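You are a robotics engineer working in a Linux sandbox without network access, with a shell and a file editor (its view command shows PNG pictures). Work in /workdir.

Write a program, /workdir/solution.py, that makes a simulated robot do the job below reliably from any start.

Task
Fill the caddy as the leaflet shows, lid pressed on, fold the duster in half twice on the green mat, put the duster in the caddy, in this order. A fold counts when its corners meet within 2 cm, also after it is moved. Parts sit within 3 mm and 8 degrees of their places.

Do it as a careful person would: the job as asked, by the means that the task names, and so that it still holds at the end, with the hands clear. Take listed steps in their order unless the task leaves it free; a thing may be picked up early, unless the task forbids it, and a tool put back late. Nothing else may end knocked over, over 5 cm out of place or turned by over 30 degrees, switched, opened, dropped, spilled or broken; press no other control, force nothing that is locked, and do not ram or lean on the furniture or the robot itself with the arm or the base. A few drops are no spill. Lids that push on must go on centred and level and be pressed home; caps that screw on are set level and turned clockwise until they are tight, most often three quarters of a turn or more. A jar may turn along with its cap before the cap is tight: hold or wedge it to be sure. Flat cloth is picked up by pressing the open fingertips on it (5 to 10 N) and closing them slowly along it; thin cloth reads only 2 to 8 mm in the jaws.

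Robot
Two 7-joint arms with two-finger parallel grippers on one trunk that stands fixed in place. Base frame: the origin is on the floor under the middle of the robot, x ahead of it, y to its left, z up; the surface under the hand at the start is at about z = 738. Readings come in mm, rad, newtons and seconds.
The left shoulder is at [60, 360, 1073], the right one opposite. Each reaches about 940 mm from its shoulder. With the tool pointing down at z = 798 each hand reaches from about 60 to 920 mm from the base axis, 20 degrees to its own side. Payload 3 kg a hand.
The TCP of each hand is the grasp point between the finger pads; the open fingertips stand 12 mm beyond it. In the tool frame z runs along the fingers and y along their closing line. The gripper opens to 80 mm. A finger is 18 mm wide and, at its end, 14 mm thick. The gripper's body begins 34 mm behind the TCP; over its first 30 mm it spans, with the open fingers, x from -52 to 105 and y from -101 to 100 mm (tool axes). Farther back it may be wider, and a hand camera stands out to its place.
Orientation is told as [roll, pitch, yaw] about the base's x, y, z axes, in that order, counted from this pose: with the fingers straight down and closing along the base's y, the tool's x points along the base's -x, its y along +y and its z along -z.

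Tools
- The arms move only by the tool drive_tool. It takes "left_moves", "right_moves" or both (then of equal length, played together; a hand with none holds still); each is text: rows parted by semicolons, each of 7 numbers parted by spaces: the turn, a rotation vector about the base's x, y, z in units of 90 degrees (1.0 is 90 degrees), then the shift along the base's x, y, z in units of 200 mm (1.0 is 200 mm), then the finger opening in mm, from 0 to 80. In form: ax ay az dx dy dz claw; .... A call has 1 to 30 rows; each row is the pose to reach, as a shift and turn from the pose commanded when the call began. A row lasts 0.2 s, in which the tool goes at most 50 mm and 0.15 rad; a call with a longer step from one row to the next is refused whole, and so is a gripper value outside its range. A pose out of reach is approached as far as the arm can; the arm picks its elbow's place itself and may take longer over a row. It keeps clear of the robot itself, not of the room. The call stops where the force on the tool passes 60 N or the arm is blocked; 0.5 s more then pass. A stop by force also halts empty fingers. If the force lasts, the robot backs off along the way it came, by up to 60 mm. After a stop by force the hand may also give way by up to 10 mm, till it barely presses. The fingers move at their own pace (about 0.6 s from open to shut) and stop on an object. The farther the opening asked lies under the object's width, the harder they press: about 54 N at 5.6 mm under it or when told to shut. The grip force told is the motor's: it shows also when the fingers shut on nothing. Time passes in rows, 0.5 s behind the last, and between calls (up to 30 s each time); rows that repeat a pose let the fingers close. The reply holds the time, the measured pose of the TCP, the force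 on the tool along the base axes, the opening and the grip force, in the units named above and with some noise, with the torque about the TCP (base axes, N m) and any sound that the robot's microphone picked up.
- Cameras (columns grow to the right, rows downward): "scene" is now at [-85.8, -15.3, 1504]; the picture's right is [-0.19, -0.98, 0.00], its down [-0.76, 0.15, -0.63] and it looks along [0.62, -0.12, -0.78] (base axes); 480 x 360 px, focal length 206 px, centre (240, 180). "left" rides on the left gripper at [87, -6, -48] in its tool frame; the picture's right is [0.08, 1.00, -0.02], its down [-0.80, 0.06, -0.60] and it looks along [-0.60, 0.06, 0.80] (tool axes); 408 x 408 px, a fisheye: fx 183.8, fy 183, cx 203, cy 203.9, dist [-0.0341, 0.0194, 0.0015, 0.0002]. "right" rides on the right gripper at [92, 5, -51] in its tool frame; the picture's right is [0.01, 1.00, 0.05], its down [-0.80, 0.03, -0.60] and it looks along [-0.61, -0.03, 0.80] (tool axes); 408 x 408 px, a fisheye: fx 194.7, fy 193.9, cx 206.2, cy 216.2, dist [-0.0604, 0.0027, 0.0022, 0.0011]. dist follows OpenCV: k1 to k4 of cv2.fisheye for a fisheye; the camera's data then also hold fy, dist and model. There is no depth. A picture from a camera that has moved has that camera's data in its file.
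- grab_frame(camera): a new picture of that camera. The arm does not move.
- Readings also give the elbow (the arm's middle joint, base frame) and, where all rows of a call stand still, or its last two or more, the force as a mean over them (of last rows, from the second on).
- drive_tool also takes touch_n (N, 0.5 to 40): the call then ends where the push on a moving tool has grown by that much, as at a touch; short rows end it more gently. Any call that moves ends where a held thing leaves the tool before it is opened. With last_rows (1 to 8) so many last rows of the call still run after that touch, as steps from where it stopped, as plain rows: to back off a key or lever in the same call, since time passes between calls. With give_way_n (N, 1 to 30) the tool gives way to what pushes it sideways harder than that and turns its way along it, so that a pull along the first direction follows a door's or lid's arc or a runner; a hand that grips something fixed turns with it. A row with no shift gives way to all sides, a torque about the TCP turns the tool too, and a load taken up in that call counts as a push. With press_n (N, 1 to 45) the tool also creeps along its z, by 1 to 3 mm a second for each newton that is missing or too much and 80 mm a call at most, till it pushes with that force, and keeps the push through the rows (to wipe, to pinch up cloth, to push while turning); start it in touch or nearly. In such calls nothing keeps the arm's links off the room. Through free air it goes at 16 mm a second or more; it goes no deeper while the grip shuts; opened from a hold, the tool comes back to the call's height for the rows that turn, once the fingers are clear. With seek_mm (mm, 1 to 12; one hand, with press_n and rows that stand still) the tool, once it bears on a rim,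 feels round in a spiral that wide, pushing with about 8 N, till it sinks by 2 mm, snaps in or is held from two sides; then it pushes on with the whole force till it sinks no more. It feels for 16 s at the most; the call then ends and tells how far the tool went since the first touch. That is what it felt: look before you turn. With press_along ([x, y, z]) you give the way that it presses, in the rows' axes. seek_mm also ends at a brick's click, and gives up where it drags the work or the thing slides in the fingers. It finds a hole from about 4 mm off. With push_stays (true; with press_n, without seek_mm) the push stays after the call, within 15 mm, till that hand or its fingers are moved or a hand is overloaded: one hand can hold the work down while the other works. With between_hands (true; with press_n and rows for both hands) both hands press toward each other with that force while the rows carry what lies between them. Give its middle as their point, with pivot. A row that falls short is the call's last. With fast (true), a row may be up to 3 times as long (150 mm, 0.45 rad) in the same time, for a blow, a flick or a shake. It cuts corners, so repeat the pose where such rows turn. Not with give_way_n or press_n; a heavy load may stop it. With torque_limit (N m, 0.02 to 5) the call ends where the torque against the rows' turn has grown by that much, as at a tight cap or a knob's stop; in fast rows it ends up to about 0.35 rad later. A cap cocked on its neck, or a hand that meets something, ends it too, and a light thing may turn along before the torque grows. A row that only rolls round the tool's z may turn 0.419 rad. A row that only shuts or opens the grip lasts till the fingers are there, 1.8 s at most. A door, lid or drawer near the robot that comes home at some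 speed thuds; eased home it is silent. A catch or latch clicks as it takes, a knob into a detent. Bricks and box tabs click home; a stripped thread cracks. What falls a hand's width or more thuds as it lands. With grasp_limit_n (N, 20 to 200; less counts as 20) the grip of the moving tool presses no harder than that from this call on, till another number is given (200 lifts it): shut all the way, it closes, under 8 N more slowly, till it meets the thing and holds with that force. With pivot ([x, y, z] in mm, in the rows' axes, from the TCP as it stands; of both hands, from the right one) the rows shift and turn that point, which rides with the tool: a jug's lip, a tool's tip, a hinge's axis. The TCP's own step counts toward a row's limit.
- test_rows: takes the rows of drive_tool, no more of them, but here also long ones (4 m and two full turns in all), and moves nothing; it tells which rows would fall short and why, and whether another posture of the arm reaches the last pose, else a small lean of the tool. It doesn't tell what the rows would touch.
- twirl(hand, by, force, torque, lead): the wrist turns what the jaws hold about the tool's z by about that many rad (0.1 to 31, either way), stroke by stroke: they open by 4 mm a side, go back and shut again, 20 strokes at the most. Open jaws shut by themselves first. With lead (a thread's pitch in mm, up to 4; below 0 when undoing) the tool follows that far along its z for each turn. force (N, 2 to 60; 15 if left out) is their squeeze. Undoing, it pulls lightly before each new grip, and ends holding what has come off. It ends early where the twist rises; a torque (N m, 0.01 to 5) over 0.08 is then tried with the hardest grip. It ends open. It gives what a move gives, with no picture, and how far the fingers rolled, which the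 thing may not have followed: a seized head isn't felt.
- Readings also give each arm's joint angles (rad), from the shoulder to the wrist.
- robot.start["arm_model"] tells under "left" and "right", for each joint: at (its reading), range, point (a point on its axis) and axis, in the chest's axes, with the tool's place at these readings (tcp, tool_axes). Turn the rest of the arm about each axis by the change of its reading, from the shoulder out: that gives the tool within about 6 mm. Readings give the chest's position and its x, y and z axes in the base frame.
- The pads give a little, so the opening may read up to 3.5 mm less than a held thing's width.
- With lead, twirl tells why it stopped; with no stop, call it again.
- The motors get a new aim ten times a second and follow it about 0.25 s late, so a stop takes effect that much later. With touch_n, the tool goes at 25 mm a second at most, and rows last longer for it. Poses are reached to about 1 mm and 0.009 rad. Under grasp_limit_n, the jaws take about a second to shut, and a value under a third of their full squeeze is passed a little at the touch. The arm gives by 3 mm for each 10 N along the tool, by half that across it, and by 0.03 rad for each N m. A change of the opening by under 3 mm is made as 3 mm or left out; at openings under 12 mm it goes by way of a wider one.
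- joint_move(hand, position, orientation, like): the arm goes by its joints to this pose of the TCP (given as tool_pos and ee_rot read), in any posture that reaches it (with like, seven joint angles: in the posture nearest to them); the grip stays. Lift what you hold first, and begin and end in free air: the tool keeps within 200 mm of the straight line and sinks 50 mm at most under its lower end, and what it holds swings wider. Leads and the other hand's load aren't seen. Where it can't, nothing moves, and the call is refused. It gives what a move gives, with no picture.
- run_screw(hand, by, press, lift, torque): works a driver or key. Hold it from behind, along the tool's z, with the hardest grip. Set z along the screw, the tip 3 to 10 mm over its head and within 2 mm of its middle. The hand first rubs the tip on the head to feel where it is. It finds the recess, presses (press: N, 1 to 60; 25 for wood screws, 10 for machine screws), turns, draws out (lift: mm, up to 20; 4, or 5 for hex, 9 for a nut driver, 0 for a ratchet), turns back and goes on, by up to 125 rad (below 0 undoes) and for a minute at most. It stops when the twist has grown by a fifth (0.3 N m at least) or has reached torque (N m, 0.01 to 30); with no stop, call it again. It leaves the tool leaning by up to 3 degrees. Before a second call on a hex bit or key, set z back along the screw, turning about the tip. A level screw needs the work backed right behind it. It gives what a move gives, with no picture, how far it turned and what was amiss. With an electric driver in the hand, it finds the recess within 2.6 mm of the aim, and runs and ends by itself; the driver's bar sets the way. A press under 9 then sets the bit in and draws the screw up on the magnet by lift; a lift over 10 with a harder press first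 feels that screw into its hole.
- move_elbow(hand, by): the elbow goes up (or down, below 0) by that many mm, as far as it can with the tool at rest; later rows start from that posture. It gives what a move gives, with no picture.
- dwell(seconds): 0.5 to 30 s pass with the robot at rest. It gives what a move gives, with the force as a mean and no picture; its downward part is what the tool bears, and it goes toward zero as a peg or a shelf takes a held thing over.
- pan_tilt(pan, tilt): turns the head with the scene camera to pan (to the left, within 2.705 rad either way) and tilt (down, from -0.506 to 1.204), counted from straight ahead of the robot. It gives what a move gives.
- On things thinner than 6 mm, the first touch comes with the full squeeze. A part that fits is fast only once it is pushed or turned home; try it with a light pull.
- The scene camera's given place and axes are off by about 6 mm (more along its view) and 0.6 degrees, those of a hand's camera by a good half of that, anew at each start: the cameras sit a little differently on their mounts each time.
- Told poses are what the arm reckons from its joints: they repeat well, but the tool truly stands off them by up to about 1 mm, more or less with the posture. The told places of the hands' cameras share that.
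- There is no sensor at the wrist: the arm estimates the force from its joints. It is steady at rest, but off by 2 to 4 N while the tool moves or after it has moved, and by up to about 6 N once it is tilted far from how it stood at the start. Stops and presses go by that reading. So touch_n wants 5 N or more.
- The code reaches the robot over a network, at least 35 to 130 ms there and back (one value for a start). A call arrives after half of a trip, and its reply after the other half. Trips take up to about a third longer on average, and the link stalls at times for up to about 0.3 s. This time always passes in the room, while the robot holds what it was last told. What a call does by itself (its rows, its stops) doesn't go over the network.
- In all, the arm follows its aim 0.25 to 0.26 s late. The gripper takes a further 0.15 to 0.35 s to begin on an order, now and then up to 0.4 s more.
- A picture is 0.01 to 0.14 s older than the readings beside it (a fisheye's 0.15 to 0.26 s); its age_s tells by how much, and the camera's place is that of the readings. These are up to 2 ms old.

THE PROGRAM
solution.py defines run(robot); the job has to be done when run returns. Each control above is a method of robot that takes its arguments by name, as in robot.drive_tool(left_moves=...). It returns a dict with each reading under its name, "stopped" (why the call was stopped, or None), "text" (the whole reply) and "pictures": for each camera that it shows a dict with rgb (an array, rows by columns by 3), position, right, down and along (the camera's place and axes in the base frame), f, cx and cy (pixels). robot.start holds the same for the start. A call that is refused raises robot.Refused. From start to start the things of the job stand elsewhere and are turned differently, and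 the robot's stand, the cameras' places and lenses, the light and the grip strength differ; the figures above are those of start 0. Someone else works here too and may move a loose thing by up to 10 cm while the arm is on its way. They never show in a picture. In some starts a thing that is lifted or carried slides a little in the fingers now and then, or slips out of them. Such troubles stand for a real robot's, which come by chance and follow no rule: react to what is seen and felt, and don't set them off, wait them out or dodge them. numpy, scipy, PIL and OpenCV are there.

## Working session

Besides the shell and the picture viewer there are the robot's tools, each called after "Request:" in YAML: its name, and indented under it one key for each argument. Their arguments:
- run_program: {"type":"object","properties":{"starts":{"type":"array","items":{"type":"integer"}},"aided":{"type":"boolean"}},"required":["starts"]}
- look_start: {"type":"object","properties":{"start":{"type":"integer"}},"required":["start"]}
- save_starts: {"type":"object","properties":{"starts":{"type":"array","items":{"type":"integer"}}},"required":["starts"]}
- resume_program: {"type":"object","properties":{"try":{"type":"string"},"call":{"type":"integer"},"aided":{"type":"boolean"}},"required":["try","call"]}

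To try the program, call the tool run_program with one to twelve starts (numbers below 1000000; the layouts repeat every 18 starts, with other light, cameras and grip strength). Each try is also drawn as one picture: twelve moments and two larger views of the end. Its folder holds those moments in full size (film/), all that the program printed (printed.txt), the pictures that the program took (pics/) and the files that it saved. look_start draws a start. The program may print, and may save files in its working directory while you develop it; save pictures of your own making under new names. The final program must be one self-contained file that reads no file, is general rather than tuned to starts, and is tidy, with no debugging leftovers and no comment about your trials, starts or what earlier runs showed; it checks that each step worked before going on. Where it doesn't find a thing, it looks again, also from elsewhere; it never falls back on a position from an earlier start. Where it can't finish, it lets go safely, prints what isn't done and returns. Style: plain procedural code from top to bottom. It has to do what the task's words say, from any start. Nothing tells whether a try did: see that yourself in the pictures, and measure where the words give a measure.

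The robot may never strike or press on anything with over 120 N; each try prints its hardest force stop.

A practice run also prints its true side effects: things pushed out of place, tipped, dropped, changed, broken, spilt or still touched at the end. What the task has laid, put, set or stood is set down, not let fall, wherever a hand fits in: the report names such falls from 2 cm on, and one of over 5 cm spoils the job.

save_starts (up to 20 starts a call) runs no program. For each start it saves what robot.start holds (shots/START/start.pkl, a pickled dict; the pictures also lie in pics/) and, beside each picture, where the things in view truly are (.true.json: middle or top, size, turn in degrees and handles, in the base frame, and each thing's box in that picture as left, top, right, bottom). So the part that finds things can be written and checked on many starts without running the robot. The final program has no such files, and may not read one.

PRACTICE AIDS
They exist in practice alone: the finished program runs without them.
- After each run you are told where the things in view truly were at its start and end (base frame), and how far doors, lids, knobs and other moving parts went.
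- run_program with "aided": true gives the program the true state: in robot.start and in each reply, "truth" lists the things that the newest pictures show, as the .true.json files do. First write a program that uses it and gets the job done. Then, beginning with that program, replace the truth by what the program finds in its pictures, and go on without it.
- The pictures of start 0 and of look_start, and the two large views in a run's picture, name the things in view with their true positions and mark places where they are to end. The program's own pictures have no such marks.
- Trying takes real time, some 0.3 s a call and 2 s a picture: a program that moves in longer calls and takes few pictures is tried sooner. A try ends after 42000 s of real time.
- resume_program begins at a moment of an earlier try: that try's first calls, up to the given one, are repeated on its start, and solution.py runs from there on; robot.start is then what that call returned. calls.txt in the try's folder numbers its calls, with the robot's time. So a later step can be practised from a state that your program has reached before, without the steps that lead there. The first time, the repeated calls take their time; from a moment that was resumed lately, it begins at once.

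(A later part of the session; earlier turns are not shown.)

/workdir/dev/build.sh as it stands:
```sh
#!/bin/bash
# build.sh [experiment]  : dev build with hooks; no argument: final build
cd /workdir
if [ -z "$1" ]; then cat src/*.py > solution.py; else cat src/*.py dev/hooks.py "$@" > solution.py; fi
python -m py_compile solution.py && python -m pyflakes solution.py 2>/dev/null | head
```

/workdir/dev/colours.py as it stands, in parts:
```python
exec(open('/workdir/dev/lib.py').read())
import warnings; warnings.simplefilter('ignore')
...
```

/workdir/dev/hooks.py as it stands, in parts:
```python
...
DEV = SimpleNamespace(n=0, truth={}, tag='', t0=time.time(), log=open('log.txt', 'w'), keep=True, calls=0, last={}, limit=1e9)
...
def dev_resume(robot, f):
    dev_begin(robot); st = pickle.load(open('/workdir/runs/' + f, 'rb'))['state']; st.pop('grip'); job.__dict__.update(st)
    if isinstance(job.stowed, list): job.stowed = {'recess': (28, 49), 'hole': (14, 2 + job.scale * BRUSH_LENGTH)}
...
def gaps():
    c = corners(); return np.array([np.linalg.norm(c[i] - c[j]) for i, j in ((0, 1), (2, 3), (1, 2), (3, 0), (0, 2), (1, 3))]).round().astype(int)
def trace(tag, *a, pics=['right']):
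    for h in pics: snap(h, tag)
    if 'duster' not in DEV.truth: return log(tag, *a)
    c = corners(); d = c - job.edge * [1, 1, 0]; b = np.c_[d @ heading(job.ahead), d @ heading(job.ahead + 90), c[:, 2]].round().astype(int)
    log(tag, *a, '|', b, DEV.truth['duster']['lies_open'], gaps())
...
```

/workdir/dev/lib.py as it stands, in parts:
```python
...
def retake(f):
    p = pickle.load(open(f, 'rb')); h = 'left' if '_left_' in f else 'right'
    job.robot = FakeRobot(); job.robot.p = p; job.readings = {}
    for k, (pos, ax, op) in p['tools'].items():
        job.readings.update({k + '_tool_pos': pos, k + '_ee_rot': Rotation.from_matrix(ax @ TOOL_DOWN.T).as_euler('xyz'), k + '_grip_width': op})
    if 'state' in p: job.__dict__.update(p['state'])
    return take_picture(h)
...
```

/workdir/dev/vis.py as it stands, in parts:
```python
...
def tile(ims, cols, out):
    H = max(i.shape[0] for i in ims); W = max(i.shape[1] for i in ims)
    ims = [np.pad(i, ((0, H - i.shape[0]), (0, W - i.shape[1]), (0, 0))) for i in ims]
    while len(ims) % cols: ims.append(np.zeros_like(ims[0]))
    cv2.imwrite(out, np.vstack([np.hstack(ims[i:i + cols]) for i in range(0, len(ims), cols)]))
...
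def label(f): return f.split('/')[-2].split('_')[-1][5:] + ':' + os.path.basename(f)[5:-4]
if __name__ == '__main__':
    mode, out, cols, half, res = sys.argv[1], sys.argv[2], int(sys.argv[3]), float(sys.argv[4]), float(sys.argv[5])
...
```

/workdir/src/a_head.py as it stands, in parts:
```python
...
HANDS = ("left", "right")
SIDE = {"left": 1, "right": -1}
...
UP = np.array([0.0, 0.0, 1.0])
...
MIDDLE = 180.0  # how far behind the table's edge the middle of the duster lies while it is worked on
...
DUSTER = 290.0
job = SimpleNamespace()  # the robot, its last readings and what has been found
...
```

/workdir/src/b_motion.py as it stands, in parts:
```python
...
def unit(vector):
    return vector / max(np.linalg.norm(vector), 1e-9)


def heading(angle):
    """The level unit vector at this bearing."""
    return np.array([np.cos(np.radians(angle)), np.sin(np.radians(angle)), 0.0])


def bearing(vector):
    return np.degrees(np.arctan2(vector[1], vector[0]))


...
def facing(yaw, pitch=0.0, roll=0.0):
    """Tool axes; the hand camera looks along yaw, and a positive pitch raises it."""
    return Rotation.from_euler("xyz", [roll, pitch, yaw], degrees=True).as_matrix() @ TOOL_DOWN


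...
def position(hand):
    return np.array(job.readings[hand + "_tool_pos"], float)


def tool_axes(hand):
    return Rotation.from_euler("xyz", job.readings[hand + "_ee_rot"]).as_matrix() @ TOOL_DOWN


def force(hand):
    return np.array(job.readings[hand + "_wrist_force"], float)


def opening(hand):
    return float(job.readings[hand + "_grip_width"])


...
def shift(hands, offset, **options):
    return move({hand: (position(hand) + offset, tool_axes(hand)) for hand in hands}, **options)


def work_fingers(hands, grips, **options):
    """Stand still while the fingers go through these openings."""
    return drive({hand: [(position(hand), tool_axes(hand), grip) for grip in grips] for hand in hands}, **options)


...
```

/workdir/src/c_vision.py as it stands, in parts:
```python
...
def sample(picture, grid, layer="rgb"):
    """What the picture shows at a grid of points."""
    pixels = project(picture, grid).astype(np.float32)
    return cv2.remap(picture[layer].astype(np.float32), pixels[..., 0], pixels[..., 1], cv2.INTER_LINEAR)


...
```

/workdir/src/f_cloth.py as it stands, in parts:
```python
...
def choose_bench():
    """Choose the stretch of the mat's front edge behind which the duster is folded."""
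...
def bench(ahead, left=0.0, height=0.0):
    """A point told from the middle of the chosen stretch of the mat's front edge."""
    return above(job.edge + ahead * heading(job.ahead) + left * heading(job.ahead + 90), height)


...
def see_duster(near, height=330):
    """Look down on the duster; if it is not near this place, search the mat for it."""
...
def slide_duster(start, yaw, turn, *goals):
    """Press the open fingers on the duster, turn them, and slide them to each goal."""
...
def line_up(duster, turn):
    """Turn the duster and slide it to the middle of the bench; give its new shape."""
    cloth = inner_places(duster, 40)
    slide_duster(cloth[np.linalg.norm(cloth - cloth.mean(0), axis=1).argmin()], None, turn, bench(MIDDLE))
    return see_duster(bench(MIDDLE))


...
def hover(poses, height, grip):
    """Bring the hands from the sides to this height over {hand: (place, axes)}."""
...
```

View /tmp/b.png

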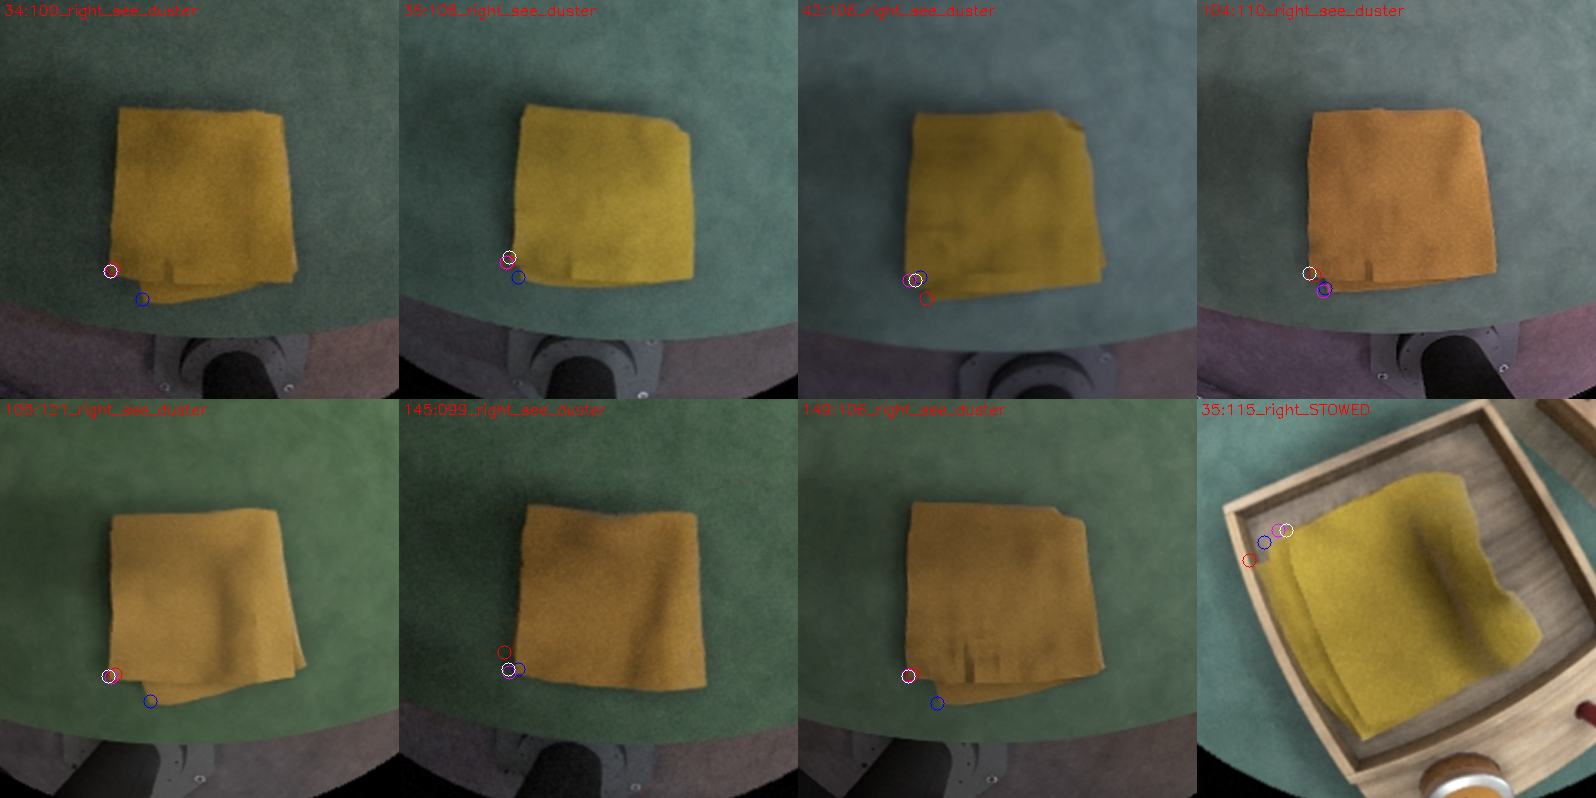

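View /tmp/a.png

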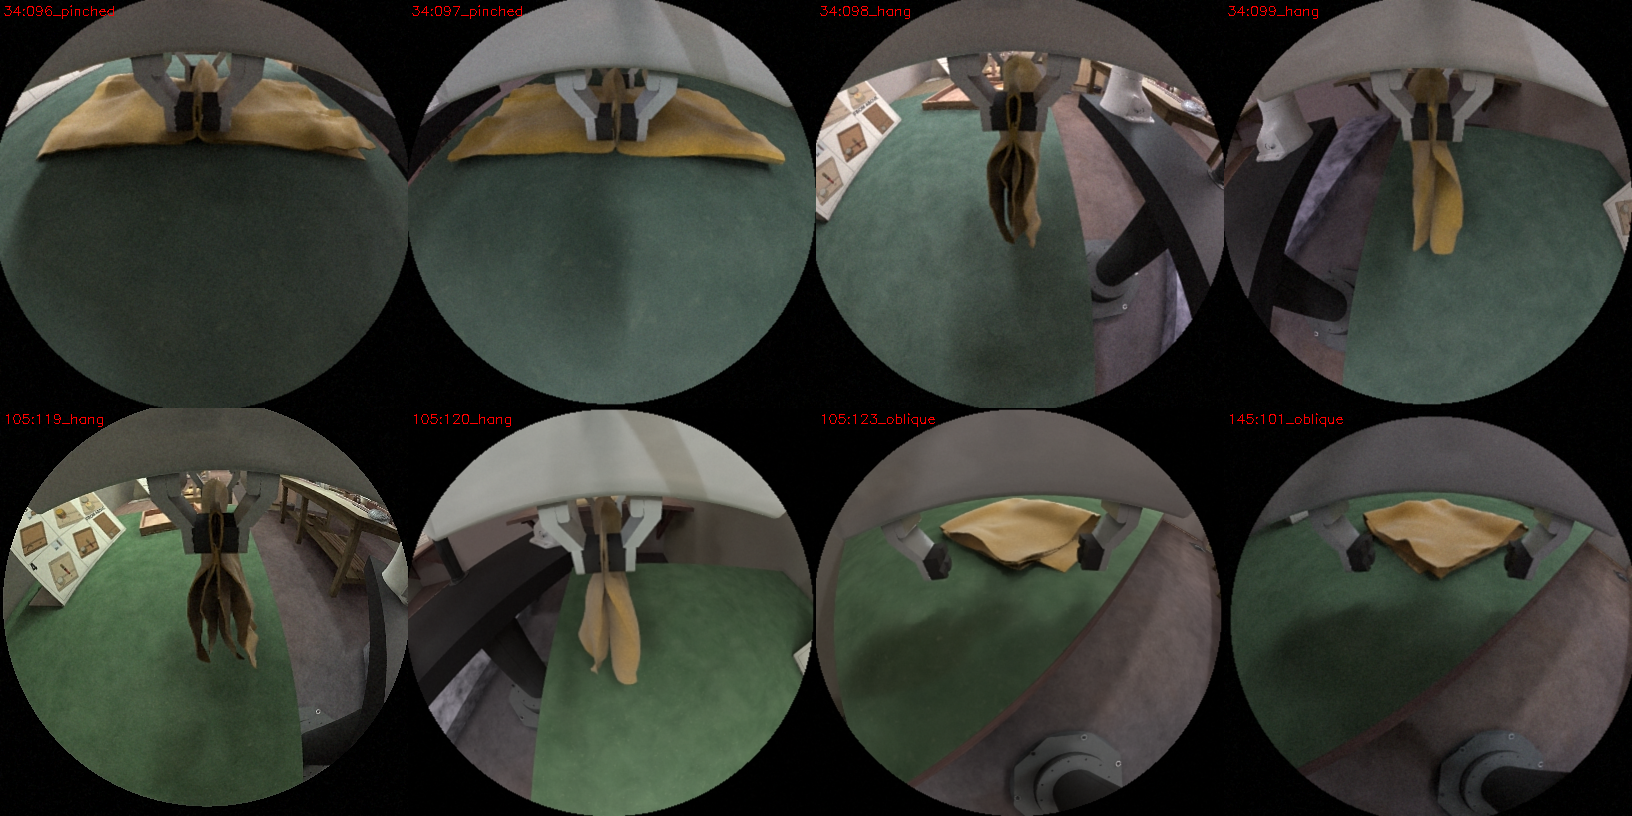

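```bash
cd /workdir && for r in 077_start34 077_start35 077_start42 077_start104 077_start105 077_start145 077_start149 067_start21 $(grep -l "pinched 64" runs/06[0-6]*/log.txt | cut -d/ -f2); do echo $r; grep -A4 -E "pinched 64" runs/$r/log.txt | grep -E "pinched|hang|TWICE" | head -3 | cut -c1-130; done
```

```text
077_start34
[390 657] pinched 64 3.60 3.40 | [[291,76,1],[296,66,1],[61,60,1],[61,62,3]] 0.39 [11,3,236,231,231,236]
[394 662] hang 112.06 | [[103,67,50],[107,37,24],[103,61,45],[92,68,51]] 0.07 [40,15,32,11,8,44]
[402 680] TWICE 174.10 157.63 0.89 | [[65,69,1],[40,43,1],[62,69,2],[63,69,5]] 0.27 [36,3,35,5,3,36]
077_start35
[423 659] pinched 64 3.90 4.60 | [[290,74,3],[290,72,1],[64,66,1],[69,64,3]] 0.40 [3,5,226,222,227,222]
[427 663] hang 113.53 | [[103,66,46],[101,58,34],[91,64,48],[90,66,56]] 0.07 [14,8,18,16,13,26]
[435 681] TWICE 158.13 151.26 0.94 | [[64,68,1],[52,59,1],[65,69,5],[70,66,7]] 0.26 [15,6,17,9,4,20]
077_start42
[496 954] pinched 64 4.20 3.90 | [[300,75,0],[290,76,2],[64,63,2],[65,61,0]] 0.40 [10,3,226,235,236,225]
[500 958] hang 112.21 | [[98,53,29],[100,62,49],[94,66,48],[94,61,46]] 0.07 [22,6,8,19,24,7]
[508 977] TWICE 158.00 160.00 0.89 | [[48,59,0],[66,64,0],[63,72,5],[63,68,4]] 0.25 [18,4,10,18,20,6]
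077_start104
[459 772] pinched 64 3.90 3.40 | [[294,70,2],[295,69,1],[62,64,1],[64,62,2]] 0.40 [1,2,232,231,232,231]
[462 775] hang 110.81 | [[104,58,41],[96,44,30],[94,48,31],[90,62,45]] 0.06 [19,21,4,15,17,24]
[470 794] TWICE 158.71 155.27 0.93 | [[63,61,1],[52,52,2],[50,54,4],[65,64,5]] 0.26 [14,19,3,6,15,18]
077_start105
[456 699] pinched 64 3.50 3.50 | [[290,71,1],[308,56,3],[59,63,10],[59,66,12]] 0.41 [23,3,249,232,231,249]
[460 703] hang 113.28 | [[109,64,54],[111,38,26],[75,60,52],[70,73,55]] 0.10 [38,14,49,39,33,61]
[468 720] TWICE 172.05 162.07 0.87 | [[67,66,6],[43,40,1],[66,68,13],[67,70,15]] 0.27 [36,3,38,10,7,41]
077_start145
[390 642] pinched 64 4.00 3.50 | [[294,72,0],[290,69,0],[61,67,0],[64,69,6]] 0.40 [6,7,229,230,234,226]
[394 647] hang 114.58 | [[95,62,62],[91,60,50],[81,67,50],[78,72,58]] 0.10 [13,11,12,20,19,20]
[402 666] TWICE 160.64 156.98 0.92 | [[80,76,0],[67,63,2],[63,70,4],[67,69,10]] 0.25 [19,8,8,18,19,10]
077_start149
[409 668] pinched 64 3.80 3.60 | [[290,76,2],[294,73,1],[62,67,1],[61,65,4]] 0.40 [5,4,232,230,228,234]
[413 672] hang 113.69 | [[102,67,48],[95,44,24],[88,64,47],[83,67,49]] 0.07 [33,6,31,19,14,36]
[421 689] TWICE 173.64 156.94 0.87 | [[65,67,1],[41,47,1],[64,70,4],[64,69,7]] 0.27 [31,3,33,6,4,32]
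067_start21
[99 615] pinched 64 9.00 3.80 | [[300,69,2],[296,68,1],[58,64,1],[63,62,3]] 0.41 [4,5,238,237,242,233]
[103 619] hang 113.73 | [[108,47,33],[107,45,33],[88,52,31],[86,56,49]] 0.07 [3,18,20,29,21,28]
[111 637] TWICE 153.70 158.45 0.93 | [[49,52,1],[52,47,2],[48,55,4],[65,60,7]] 0.25 [5,18,9,19,4,19]
064_start21
[151 585] pinched 64 4.80 5.00 | [[293,77,2],[289,76,1],[60,64,1],[64,62,3]] 0.39 [4,5,230,229,233,225]
[155 590] hang 109.03 | [[106,66,46],[102,62,46],[99,62,43],[90,62,51]] 0.06 [6,12,4,18,9,13]
[163 608] TWICE 151.10 153.44 0.95 | [[64,65,1],[65,63,2],[63,65,4],[65,60,8]] 0.25 [3,6,4,9,3,6]
```

```bash
cd /workdir && cat > dev/jaws.py <<'E'
exec(open('/workdir/dev/lib.py').read())
def jaw_view(f, half=(30,45), res=0.2):
    p=retake(f); h='left' if '_left_' in f else 'right'; ax=tool_axes(h)
    u,v=np.meshgrid(np.arange(-half[0],half[0],res),np.arange(-half[1]+8,half[1],res))
    im=sample(p,position(h)+12*ax[:,0]+u[...,None]*ax[:,1]+v[...,None]*ax[:,2])
    im=(255*(im/np.percentile(im,99.5)).clip(0,1)**0.7)[...,::-1].astype(np.uint8).copy()
    cv2.putText(im,f.split('runs/')[1].split('/')[0].replace('_start',':')+' %.1f'%opening(h),(3,15),0,0.5,(0,0,255),1); return im
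if __name__=='__main__': vis.tile([jaw_view(f) for f in sys.argv[2:]],int(sys.argv[1]),'/tmp/a.png')
E
R="077_start34 077_start105 077_start104 077_start145 064_start21"; python dev/jaws.py 5 $(for r in $R; do ls runs/$r/snap*left_pinched.pkl | sed -n 2p; done) $(for r in $R; do ls runs/$r/snap*left_hang.pkl | sed -n 2p; done)
```

```text
(no output)
```

View /tmp/a.png

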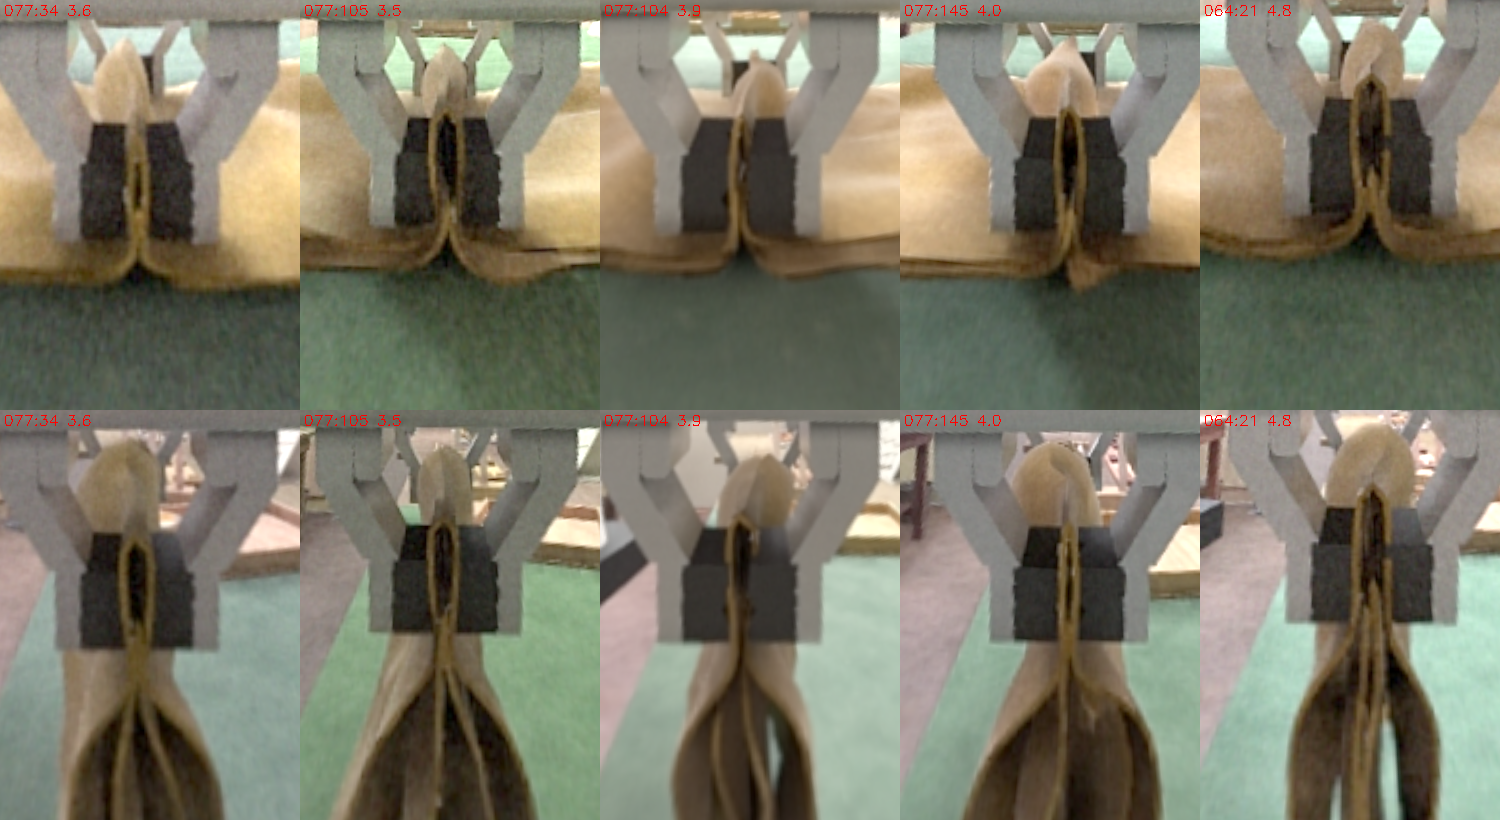

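```bash
cd /workdir && grep -A3 "stack" runs/077_start35/log.txt runs/077_start104/log.txt | cut -d' ' -f3- | cut -c1-120; cat > dev/x_try.py <<'E'
def curtain(duster):
    out = heading(duster.yaw)
    crossing = duster.outline[np.abs((duster.outline - duster.centre) @ np.cross(UP, out)) < 2]
    start = crossing[(crossing @ out).argmax()] - 22 * out
    slide_duster(start, duster.yaw, job.ahead - duster.yaw, bench(150), *[bench(20)] * 5, bench(MIDDLE + 40))
    return see_duster(bench(160), 230)

def run(robot):
    import glob
    s = os.getcwd().split('start')[-1]
    dev_resume(robot, sorted(glob.glob(f'/workdir/runs/*_start{s}/snap*filled.pkl'))[-1][14:]); DEV.limit = job.readings['time_s'] + 500
    choose_bench()
    duster = see_duster(bench(120), 230); trace('before', pics=[])
    if duster.area > 0.32 * DUSTER ** 2 or gaps().max() > 60: return
    duster = line_up(duster, job.ahead + 90 - duster.yaw); trace('turned', pics=[])
    for i in range(2):
        duster = curtain(duster); trace('curtain', pics=[])
E
dev/build.sh dev/x_try.py && echo ok
```

```text
stack pinched 7.40 | [[48,55,1],[38,45,1],[48,56,5],[54,55,7]] 0.20 [14,6,16,8,4,20]
lifted 7.20 | [[112,54,1],[126,59,8],[115,65,27],[114,63,33]] 0.09 [17,6,23,33,28,28]
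way 0 -90
STOWED [6.,-1.8,7.4] | [[330,-352,21],[338,-364,8],[337,-378,11],[333,-383,12]] 0.24 [20,6,14,33,29,20]
--
stack pinched 8.60 | [[61,63,1],[50,53,2],[48,55,4],[62,63,6]] 0.20 [14,16,3,5,16,16]
lifted 5.70 | [[128,57,14],[126,53,16],[121,56,18],[117,55,33]] 0.08 [5,16,6,22,8,19]
way 0 -90
STOWED [-2.2,-11.6,5.7] | [[317,-473,6],[313,-474,8],[312,-471,9],[312,-483,12]] 0.24 [4,13,3,13,7,10]
ok
```

Request:
resume_program:
  try: "077_start34"
  call: 402
  aided: true

```text
start 34: the program ran to its end; ended at 738 s after 31 calls; force stops 0; side effects: none; picture: runs/078_start34/film.png
truly, at the start (base frame, mm): wax tin middle [648.0, -63.0, 757.0], turned 142.0 degrees; wax brush middle [678.0, 169.0, 746.0], turned 164.0 degrees; tin lid middle [698.0, 20.0, 742.0], turned 146.0 degrees; duster middle [543.0, 117.0, 754.0], its own corners [[642.0, 167.0, 738.0], [638.0, 95.0, 751.0], [471.0, 103.0, 737.0], [520.0, 213.0, 737.0]], 24% lying open; green mat top [698.0, -147.0, 736.0], turned -97.0 degrees; caddy top [574.0, -455.0, 742.0], turned -106.0 degrees; caddy middle [538.0, -444.0, 752.0], turned -106.0 degrees; waxing caddy leaflet middle [910.0, -160.0, 861.0], turned -97.0 degrees
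truly, at the end (base frame, mm): wax tin middle [463.0, -365.0, 769.0], turned 136.0 degrees; wax brush middle [427.0, -463.0, 803.0], turned -179.0 degrees; tin lid middle [463.0, -365.0, 789.0], turned 145.0 degrees; duster middle [528.0, 54.0, 740.0], its own corners [[450.0, 2.0, 737.0], [470.0, -28.0, 737.0], [451.0, -7.0, 737.0], [452.0, -3.0, 741.0]], 27% lying open; green mat top [698.0, -147.0, 736.0], turned -97.0 degrees; caddy top [589.0, -461.0, 742.0], turned -110.0 degrees; waxing caddy leaflet middle [910.0, -160.0, 861.0], turned -97.0 degrees
```

```bash
cd /workdir && cut -c1-170 runs/078*/log.txt
```

```text
[4 683] before | [[63,67,1],[38,41,1],[60,68,2],[61,68,5]] 0.27 [36,3,35,5,3,36]
[13 702] turned | [[109,-63,1],[134,-89,1],[108,-66,2],[109,-65,5]] 0.27 [36,3,34,4,3,34]
[22 721] curtain | [[94,-63,1],[120,-90,1],[96,-72,1],[96,-68,5]] 0.27 [37,6,30,6,9,33]
[31 738] curtain | [[92,-56,1],[115,-84,1],[94,-65,1],[94,-61,5]] 0.27 [36,6,28,7,9,31]
```

```bash
cd /workdir && grep -E "turned" runs/077_start34/log.txt | cut -c1-40; cat > dev/x_try.py <<'E'
def place_hands(duster, insets, grip, pitch=(-7, -7)):
    corners = duster.corners * [1, 1, 0]
    along, across = corners[[0, 3]].mean(0) - corners[[1, 2]].mean(0), corners[:2].mean(0) - corners[2:].mean(0)
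    line, poses = unit(across + np.cross(UP, along)), {}
    crossing = duster.outline[np.abs((duster.outline - corners.mean(0)) @ np.cross(line, UP)) < 1]
    for hand, inset, p in zip(HANDS, insets, pitch):
        outward = SIDE[hand] * line
        poses[hand] = (crossing[(crossing @ outward).argmax()] - inset * outward, facing(bearing(-outward), p))
    hover(poses, 18, grip)

def run(robot):
    import glob
    s = os.getcwd().split('start')[-1]
    dev_resume(robot, sorted(glob.glob(f'/workdir/runs/*_start{s}/snap*filled.pkl'))[-1][14:]); DEV.limit = job.readings['time_s'] + 500
    choose_bench()
    duster = see_duster(bench(MIDDLE)); trace('before', pics=[])
    place_hands(duster, (15, 15), 64)
    work_fingers(HANDS, [64] * 5, press_n=10, grasp_limit_n=45); trace('step', pics=['left'])
    for g in (56, 46, 36, 26, 16, 0):
        work_fingers(HANDS, [g] * 3, press_n=10); trace('step', opening('left'), position('left')[2] - job.table, force('left'), pics=['left'])
    for h in (10, 15, 25):
        shift(HANDS, h * UP, hold=1); trace('step', opening('left'), pics=['left'])
E
dev/build.sh dev/x_try.py && echo ok
```

```text
[373 632] turned 302.93 155.82 | [[320,7
ok
```

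Request:
resume_program:
  try: "077_start34"
  call: 373
  aided: true

```text
start 34: the program ran to its end; ended at 663 s after 26 calls; force stops 0; side effects: duster is still touched; picture: runs/079_start34/film.png
truly, at the start (base frame, mm): wax tin middle [648.0, -63.0, 757.0], turned 142.0 degrees; wax brush middle [678.0, 169.0, 746.0], turned 164.0 degrees; tin lid middle [698.0, 20.0, 742.0], turned 146.0 degrees; duster middle [543.0, 117.0, 754.0], its own corners [[642.0, 167.0, 738.0], [638.0, 95.0, 751.0], [471.0, 103.0, 737.0], [520.0, 213.0, 737.0]], 24% lying open; green mat top [698.0, -147.0, 736.0], turned -97.0 degrees; caddy top [574.0, -455.0, 742.0], turned -106.0 degrees; caddy middle [538.0, -444.0, 752.0], turned -106.0 degrees; waxing caddy leaflet middle [910.0, -160.0, 861.0], turned -97.0 degrees
truly, at the end (base frame, mm): wax tin middle [463.0, -365.0, 769.0], turned 136.0 degrees; wax brush middle [427.0, -463.0, 803.0], turned -179.0 degrees; tin lid middle [463.0, -365.0, 789.0], turned 145.0 degrees; duster middle [541.0, 48.0, 757.0], its own corners [[643.0, 112.0, 737.0], [644.0, 102.0, 737.0], [450.0, 122.0, 737.0], [450.0, 124.0, 739.0]], 34% lying open; green mat top [698.0, -147.0, 736.0], turned -97.0 degrees; caddy top [589.0, -461.0, 742.0], turned -110.0 degrees; waxing caddy leaflet middle [910.0, -160.0, 861.0], turned -97.0 degrees; caddy middle [553.0, -448.0, 752.0], turned -110.0 degrees
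```

```bash
cd /workdir && cut -c1-170 runs/079*/log.txt; sed -i 's/half=(30,45), res=0.2/half=(55,36), res=0.3/' dev/jaws.py; python dev/jaws.py 4 runs/079*/snap*step.pkl
```

```text
[4 634] before | [[317,76,1],[318,67,1],[29,56,1],[29,58,3]] 0.49 [9,3,290,289,289,290]
[8 642] step | [[320,75,1],[321,66,1],[29,56,1],[29,58,3]] 0.49 [9,3,292,291,291,292]
[10 644] step 56.20 15.80 [0.1,-2.2,10.3] | [[316,75,1],[316,66,1],[35,58,1],[35,59,3]] 0.47 [9,2,282,281,281,282]
[12 646] step 45.50 15.80 [-0.1,-0.7,10.6] | [[310,76,1],[311,67,1],[39,59,1],[38,61,3]] 0.46 [9,3,273,272,272,273]
[14 649] step 35.80 15.80 [-0.6,-0.4,11.3] | [[306,76,1],[307,67,1],[43,58,1],[43,60,3]] 0.45 [9,3,265,264,264,265]
[16 651] step 26.30 15.90 [0.5,0.,9.] | [[300,76,1],[302,67,1],[48,58,1],[48,60,3]] 0.43 [9,3,255,253,253,255]
[18 653] step 14.80 15.90 [-0.1,-2.4,9.1] | [[295,76,1],[297,67,1],[54,60,1],[53,62,3]] 0.41 [9,3,244,242,242,244]
[20 659] step 6.80 15.60 [-1.4,-2.8,10.7] | [[290,75,1],[294,66,1],[59,60,1],[57,62,3]] 0.40 [9,3,236,233,232,237]
[22 661] step 4.10 | [[288,74,1],[291,66,1],[58,60,1],[57,62,3]] 0.40 [9,3,234,231,231,234]
[24 662] step 4.10 | [[284,75,1],[287,65,1],[63,60,1],[63,61,3]] 0.39 [10,2,225,222,222,225]
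[26 663] step 4.10 | [[271,74,1],[273,65,1],[78,63,1],[78,65,3]] 0.34 [10,3,195,193,193,195]
```

View /tmp/a.png

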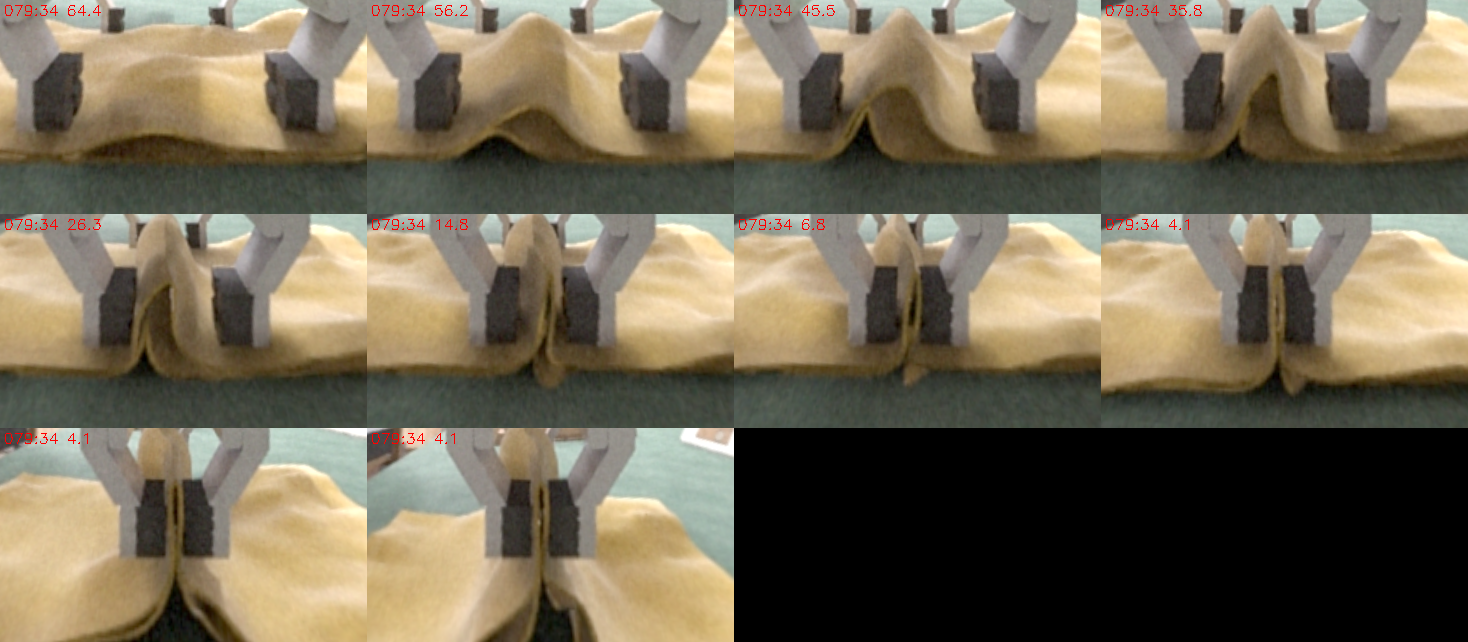

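```bash
cd /workdir && wc -l src/*.py && cat src/a_head.py src/b_motion.py
```

```text
   44 src/a_head.py
  177 src/b_motion.py
  112 src/c_vision.py
  238 src/d_survey.py
  429 src/e_parts.py
  232 src/f_cloth.py
  123 src/f_fold.py
   47 src/g_main.py
 1402 total
"""Fill the waxing caddy, fold the duster in half twice and lay it in the caddy.

Lengths are in mm, angles in degrees and places in the base frame.
"""
from contextlib import suppress
from types import SimpleNamespace

import cv2
import numpy as np
from scipy import ndimage
from scipy.optimize import least_squares
from scipy.spatial import cKDTree
from scipy.spatial.transform import Rotation

HANDS = ("left", "right")
SIDE = {"left": 1, "right": -1}
SHOULDER = {hand: np.array([60.0, 360.0 * SIDE[hand], 1073.0]) for hand in HANDS}
TOOL_DOWN = np.diag([-1.0, 1.0, -1.0])
UP = np.array([0.0, 0.0, 1.0])
TIP = 12.0  # fingertips beyond the TCP
CAMERA = np.array([90.0, 0.0, -50.0])  # about where a hand camera sits, in tool axes
BETWEEN_HANDS = (520.0, -60.0)  # a place that both hands reach with ease
PINCH = 44.0  # finger opening from which cloth is pinched up
LAYERS = {1: 0.7, 2: 3.0, 4: 4.7}  # least opening of fingers that hold so many layers of the duster
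MIDDLE = 180.0  # how far behind the table's edge the middle of the duster lies while it is worked on
CELL = 3.0  # mesh of the map of the work place
TALL = 290.0  # height assumed for bulky things that are no part of the job

# Usual sizes of the things; the true ones differ by a factor that is measured.
RADIUS = {"tin": 26.3, "lid": 27.0, "label": 19.2, "recess": 27.0, "hole": 7.6}
HEIGHT = {"tin": 39.0, "lid": 11.0, "closed tin": 43.0, "brush": 20.0, "duster": 45.0,
          "block": 20.0, "wall": 29.0, "tray": 5.5, "recess": 11.3, "hole": 2.0}
CADDY_SIZE = (280.0, 210.0)
IN_CADDY = {"recess": (-105.0, 43.0), "hole": (-105.0, -54.2), "tray": (35.0, 0.0)}  # ahead, to the left
BRUSH_LENGTH, HANDLE_LENGTH = 118.7, 74.0
DUSTER = 290.0

job = SimpleNamespace()  # the robot, its last readings and what has been found


class Setback(Exception):
    """An attempt at a step went wrong."""


# ---------------------------------------------------------------- geometry

def unit(vector):
    return vector / max(np.linalg.norm(vector), 1e-9)


def heading(angle):
    """The level unit vector at this bearing."""
    return np.array([np.cos(np.radians(angle)), np.sin(np.radians(angle)), 0.0])


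def bearing(vector):
    return np.degrees(np.arctan2(vector[1], vector[0]))


def wrap(angle):
    return (angle + 180.0) % 360.0 - 180.0


def apart(a, b):
    """Level distance of two places."""
    return float(np.hypot(a[0] - b[0], a[1] - b[1]))


def above(place, height):
    """The point at this height over the mat."""
    return np.array([place[0], place[1], job.table + height])


def turned(axis, angle):
    return Rotation.from_rotvec(np.radians(angle) * unit(axis)).as_matrix()


def facing(yaw, pitch=0.0, roll=0.0):
    """Tool axes; the hand camera looks along yaw, and a positive pitch raises it."""
    return Rotation.from_euler("xyz", [roll, pitch, yaw], degrees=True).as_matrix() @ TOOL_DOWN


def tilt_and_yaw(hand, point, axes):
    """Split tool axes into a level rotation vector and a yaw within the wrist's range."""
    swing = np.cross(-UP, axes[:, 2])
    tilt = unit(swing) * np.arctan2(np.linalg.norm(swing), -axes[2, 2])
    yaw = bearing(Rotation.from_rotvec(-tilt).apply(-axes[:, 0]))
    middle = bearing(point - SHOULDER[hand]) - 45 * SIDE[hand]
    return tilt, middle + wrap(yaw - middle)


def wrist_twist(hand, point, axes):
    """How far the last joint stands from the middle of its range."""
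    middle = bearing(point - SHOULDER[hand]) - 45 * SIDE[hand]
    return tilt_and_yaw(hand, point, axes)[1] - middle


def reach_left(hand, point, axes):
    """Reach to spare at this pose; below zero the arm can't take it."""
    to_wrist = point - 207 * axes[:, 2] - SHOULDER[hand]
    along = to_wrist @ axes[:, 2]
    stretch = np.hypot(along, np.linalg.norm(to_wrist - along * axes[:, 2]) - 88)
    return min(720 - stretch, (stretch - 140) / 3, 2 * (155 - abs(wrist_twist(hand, point, axes))))


# ---------------------------------------------------------------- motion

def position(hand):
    return np.array(job.readings[hand + "_tool_pos"], float)


def tool_axes(hand):
    return Rotation.from_euler("xyz", job.readings[hand + "_ee_rot"]).as_matrix() @ TOOL_DOWN


def force(hand):
    return np.array(job.readings[hand + "_wrist_force"], float)


def opening(hand):
    return float(job.readings[hand + "_grip_width"])


def row_texts(poses):
    """{hand: [(point, axes, grip), ...]} in the form that drive_tool takes."""
    texts = {}
    for hand, rows in poses.items():
        lines, last = [], np.zeros(3)
        for point, axes, grip in rows:
            turn = Rotation.from_matrix(axes @ tool_axes(hand).T).as_rotvec()
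            last = turn if np.linalg.norm(turn - last) < np.pi else turn - 2 * np.pi * unit(turn)
            numbers = [*last / (np.pi / 2), *(point - position(hand)) / 200, grip]
            lines.append(" ".join(f"{number:.5f}" for number in numbers))
        texts[hand + "_moves"] = "; ".join(lines)
    return texts


def drive(poses, **options):
    """Play {hand: [(point, axes, grip), ...]}, one pose a row; tell why it stopped early."""
    for first in range(0, len(next(iter(poses.values()))), 30):
        part = {hand: rows[first:first + 30] for hand, rows in poses.items()}
        job.readings.update(job.robot.drive_tool(**row_texts(part), **options))
        job.grip.update({hand: rows[-1][2] for hand, rows in part.items()})
        if job.readings["stopped"] or any(apart(position(hand), rows[-1][0]) > 8 for hand, rows in part.items()):
            break
    return job.readings["stopped"]


def rows_through(stops, step=35.0, grip=None):
    """Rows along straight lines from the present poses through stops, each {hand: (point, axes)}."""
    poses = {hand: [] for hand in stops[0]}
    last = {hand: (position(hand), *tilt_and_yaw(hand, position(hand), tool_axes(hand))) for hand in poses}
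    for stop in stops:
        goal = {hand: (point, *tilt_and_yaw(hand, point, axes)) for hand, (point, axes) in stop.items()}
        count = 1
        for hand in poses:
            way, tilt, yaw = (np.linalg.norm(new - old) for new, old in zip(goal[hand], last[hand]))
            count = max(count, int(np.ceil(max(way / step, (tilt + np.radians(yaw)) / 0.125))))
        for hand in poses:
            for share in np.arange(1, count + 1) / count:
                point, tilt, yaw = (old + share * (new - old) for new, old in zip(goal[hand], last[hand]))
                axes = Rotation.from_rotvec(tilt).as_matrix() @ facing(yaw)
                poses[hand].append((point, axes, job.grip[hand] if grip is None else grip))
        last = goal
    return poses


def move(*stops, step=35.0, hold=0, grip=None, **options):
    poses = rows_through(stops, step, grip)
    return drive({hand: rows + rows[-1:] * hold for hand, rows in poses.items()}, **options)


def arrive(*stops, **options):
    """Move through the stops, and make sure that the hands got to the last one."""
    def miss():
        return max(np.linalg.norm(position(hand) - point) for hand, (point, _) in stops[-1].items())

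    stopped = move(*stops, **options)
    if not stopped and miss() > 5:
        stopped = move(stops[-1], **options)
    if stopped or miss() > 10:
        raise Setback(stopped or "a hand did not get to its place")


def in_reach(*stops):
    """Whether the arms can follow the way through these stops."""
    poses = {hand: rows[::-(1 + len(rows) // 30)][::-1] for hand, rows in rows_through(stops).items()}
    return "fall short" not in job.robot.test_rows(**row_texts(poses))["text"]


def go(hand, point, axes=None, **options):
    return move({hand: (point, tool_axes(hand) if axes is None else axes)}, **options)


def go_exactly(hand, point, axes):
    """Go to a pose and take out what is left of the error."""
    stopped = go(hand, point, axes, hold=1, step=25)
    if not stopped and np.linalg.norm(position(hand) - point) > 0.4:
        stopped = go(hand, point, axes, hold=1)
    return stopped


def shift(hands, offset, **options):
    return move({hand: (position(hand) + offset, tool_axes(hand)) for hand in hands}, **options)


def work_fingers(hands, grips, **options):
    """Stand still while the fingers go through these openings."""
    return drive({hand: [(position(hand), tool_axes(hand), grip) for grip in grips] for hand in hands}, **options)


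def touch_down(hand, depth, push=6):
    """Lower the tool until it bears on something; tell whether it did."""
    return bool(go(hand, position(hand) - depth * UP, step=max(3.0, depth / 29), touch_n=push))


def press_down(hand, push):
    """Push slowly on what lies under the tool until it bears this force; tell whether it did."""
    return bool(go(hand, position(hand) - (8 + 0.7 * push) * UP, step=1.5, touch_n=push))
```

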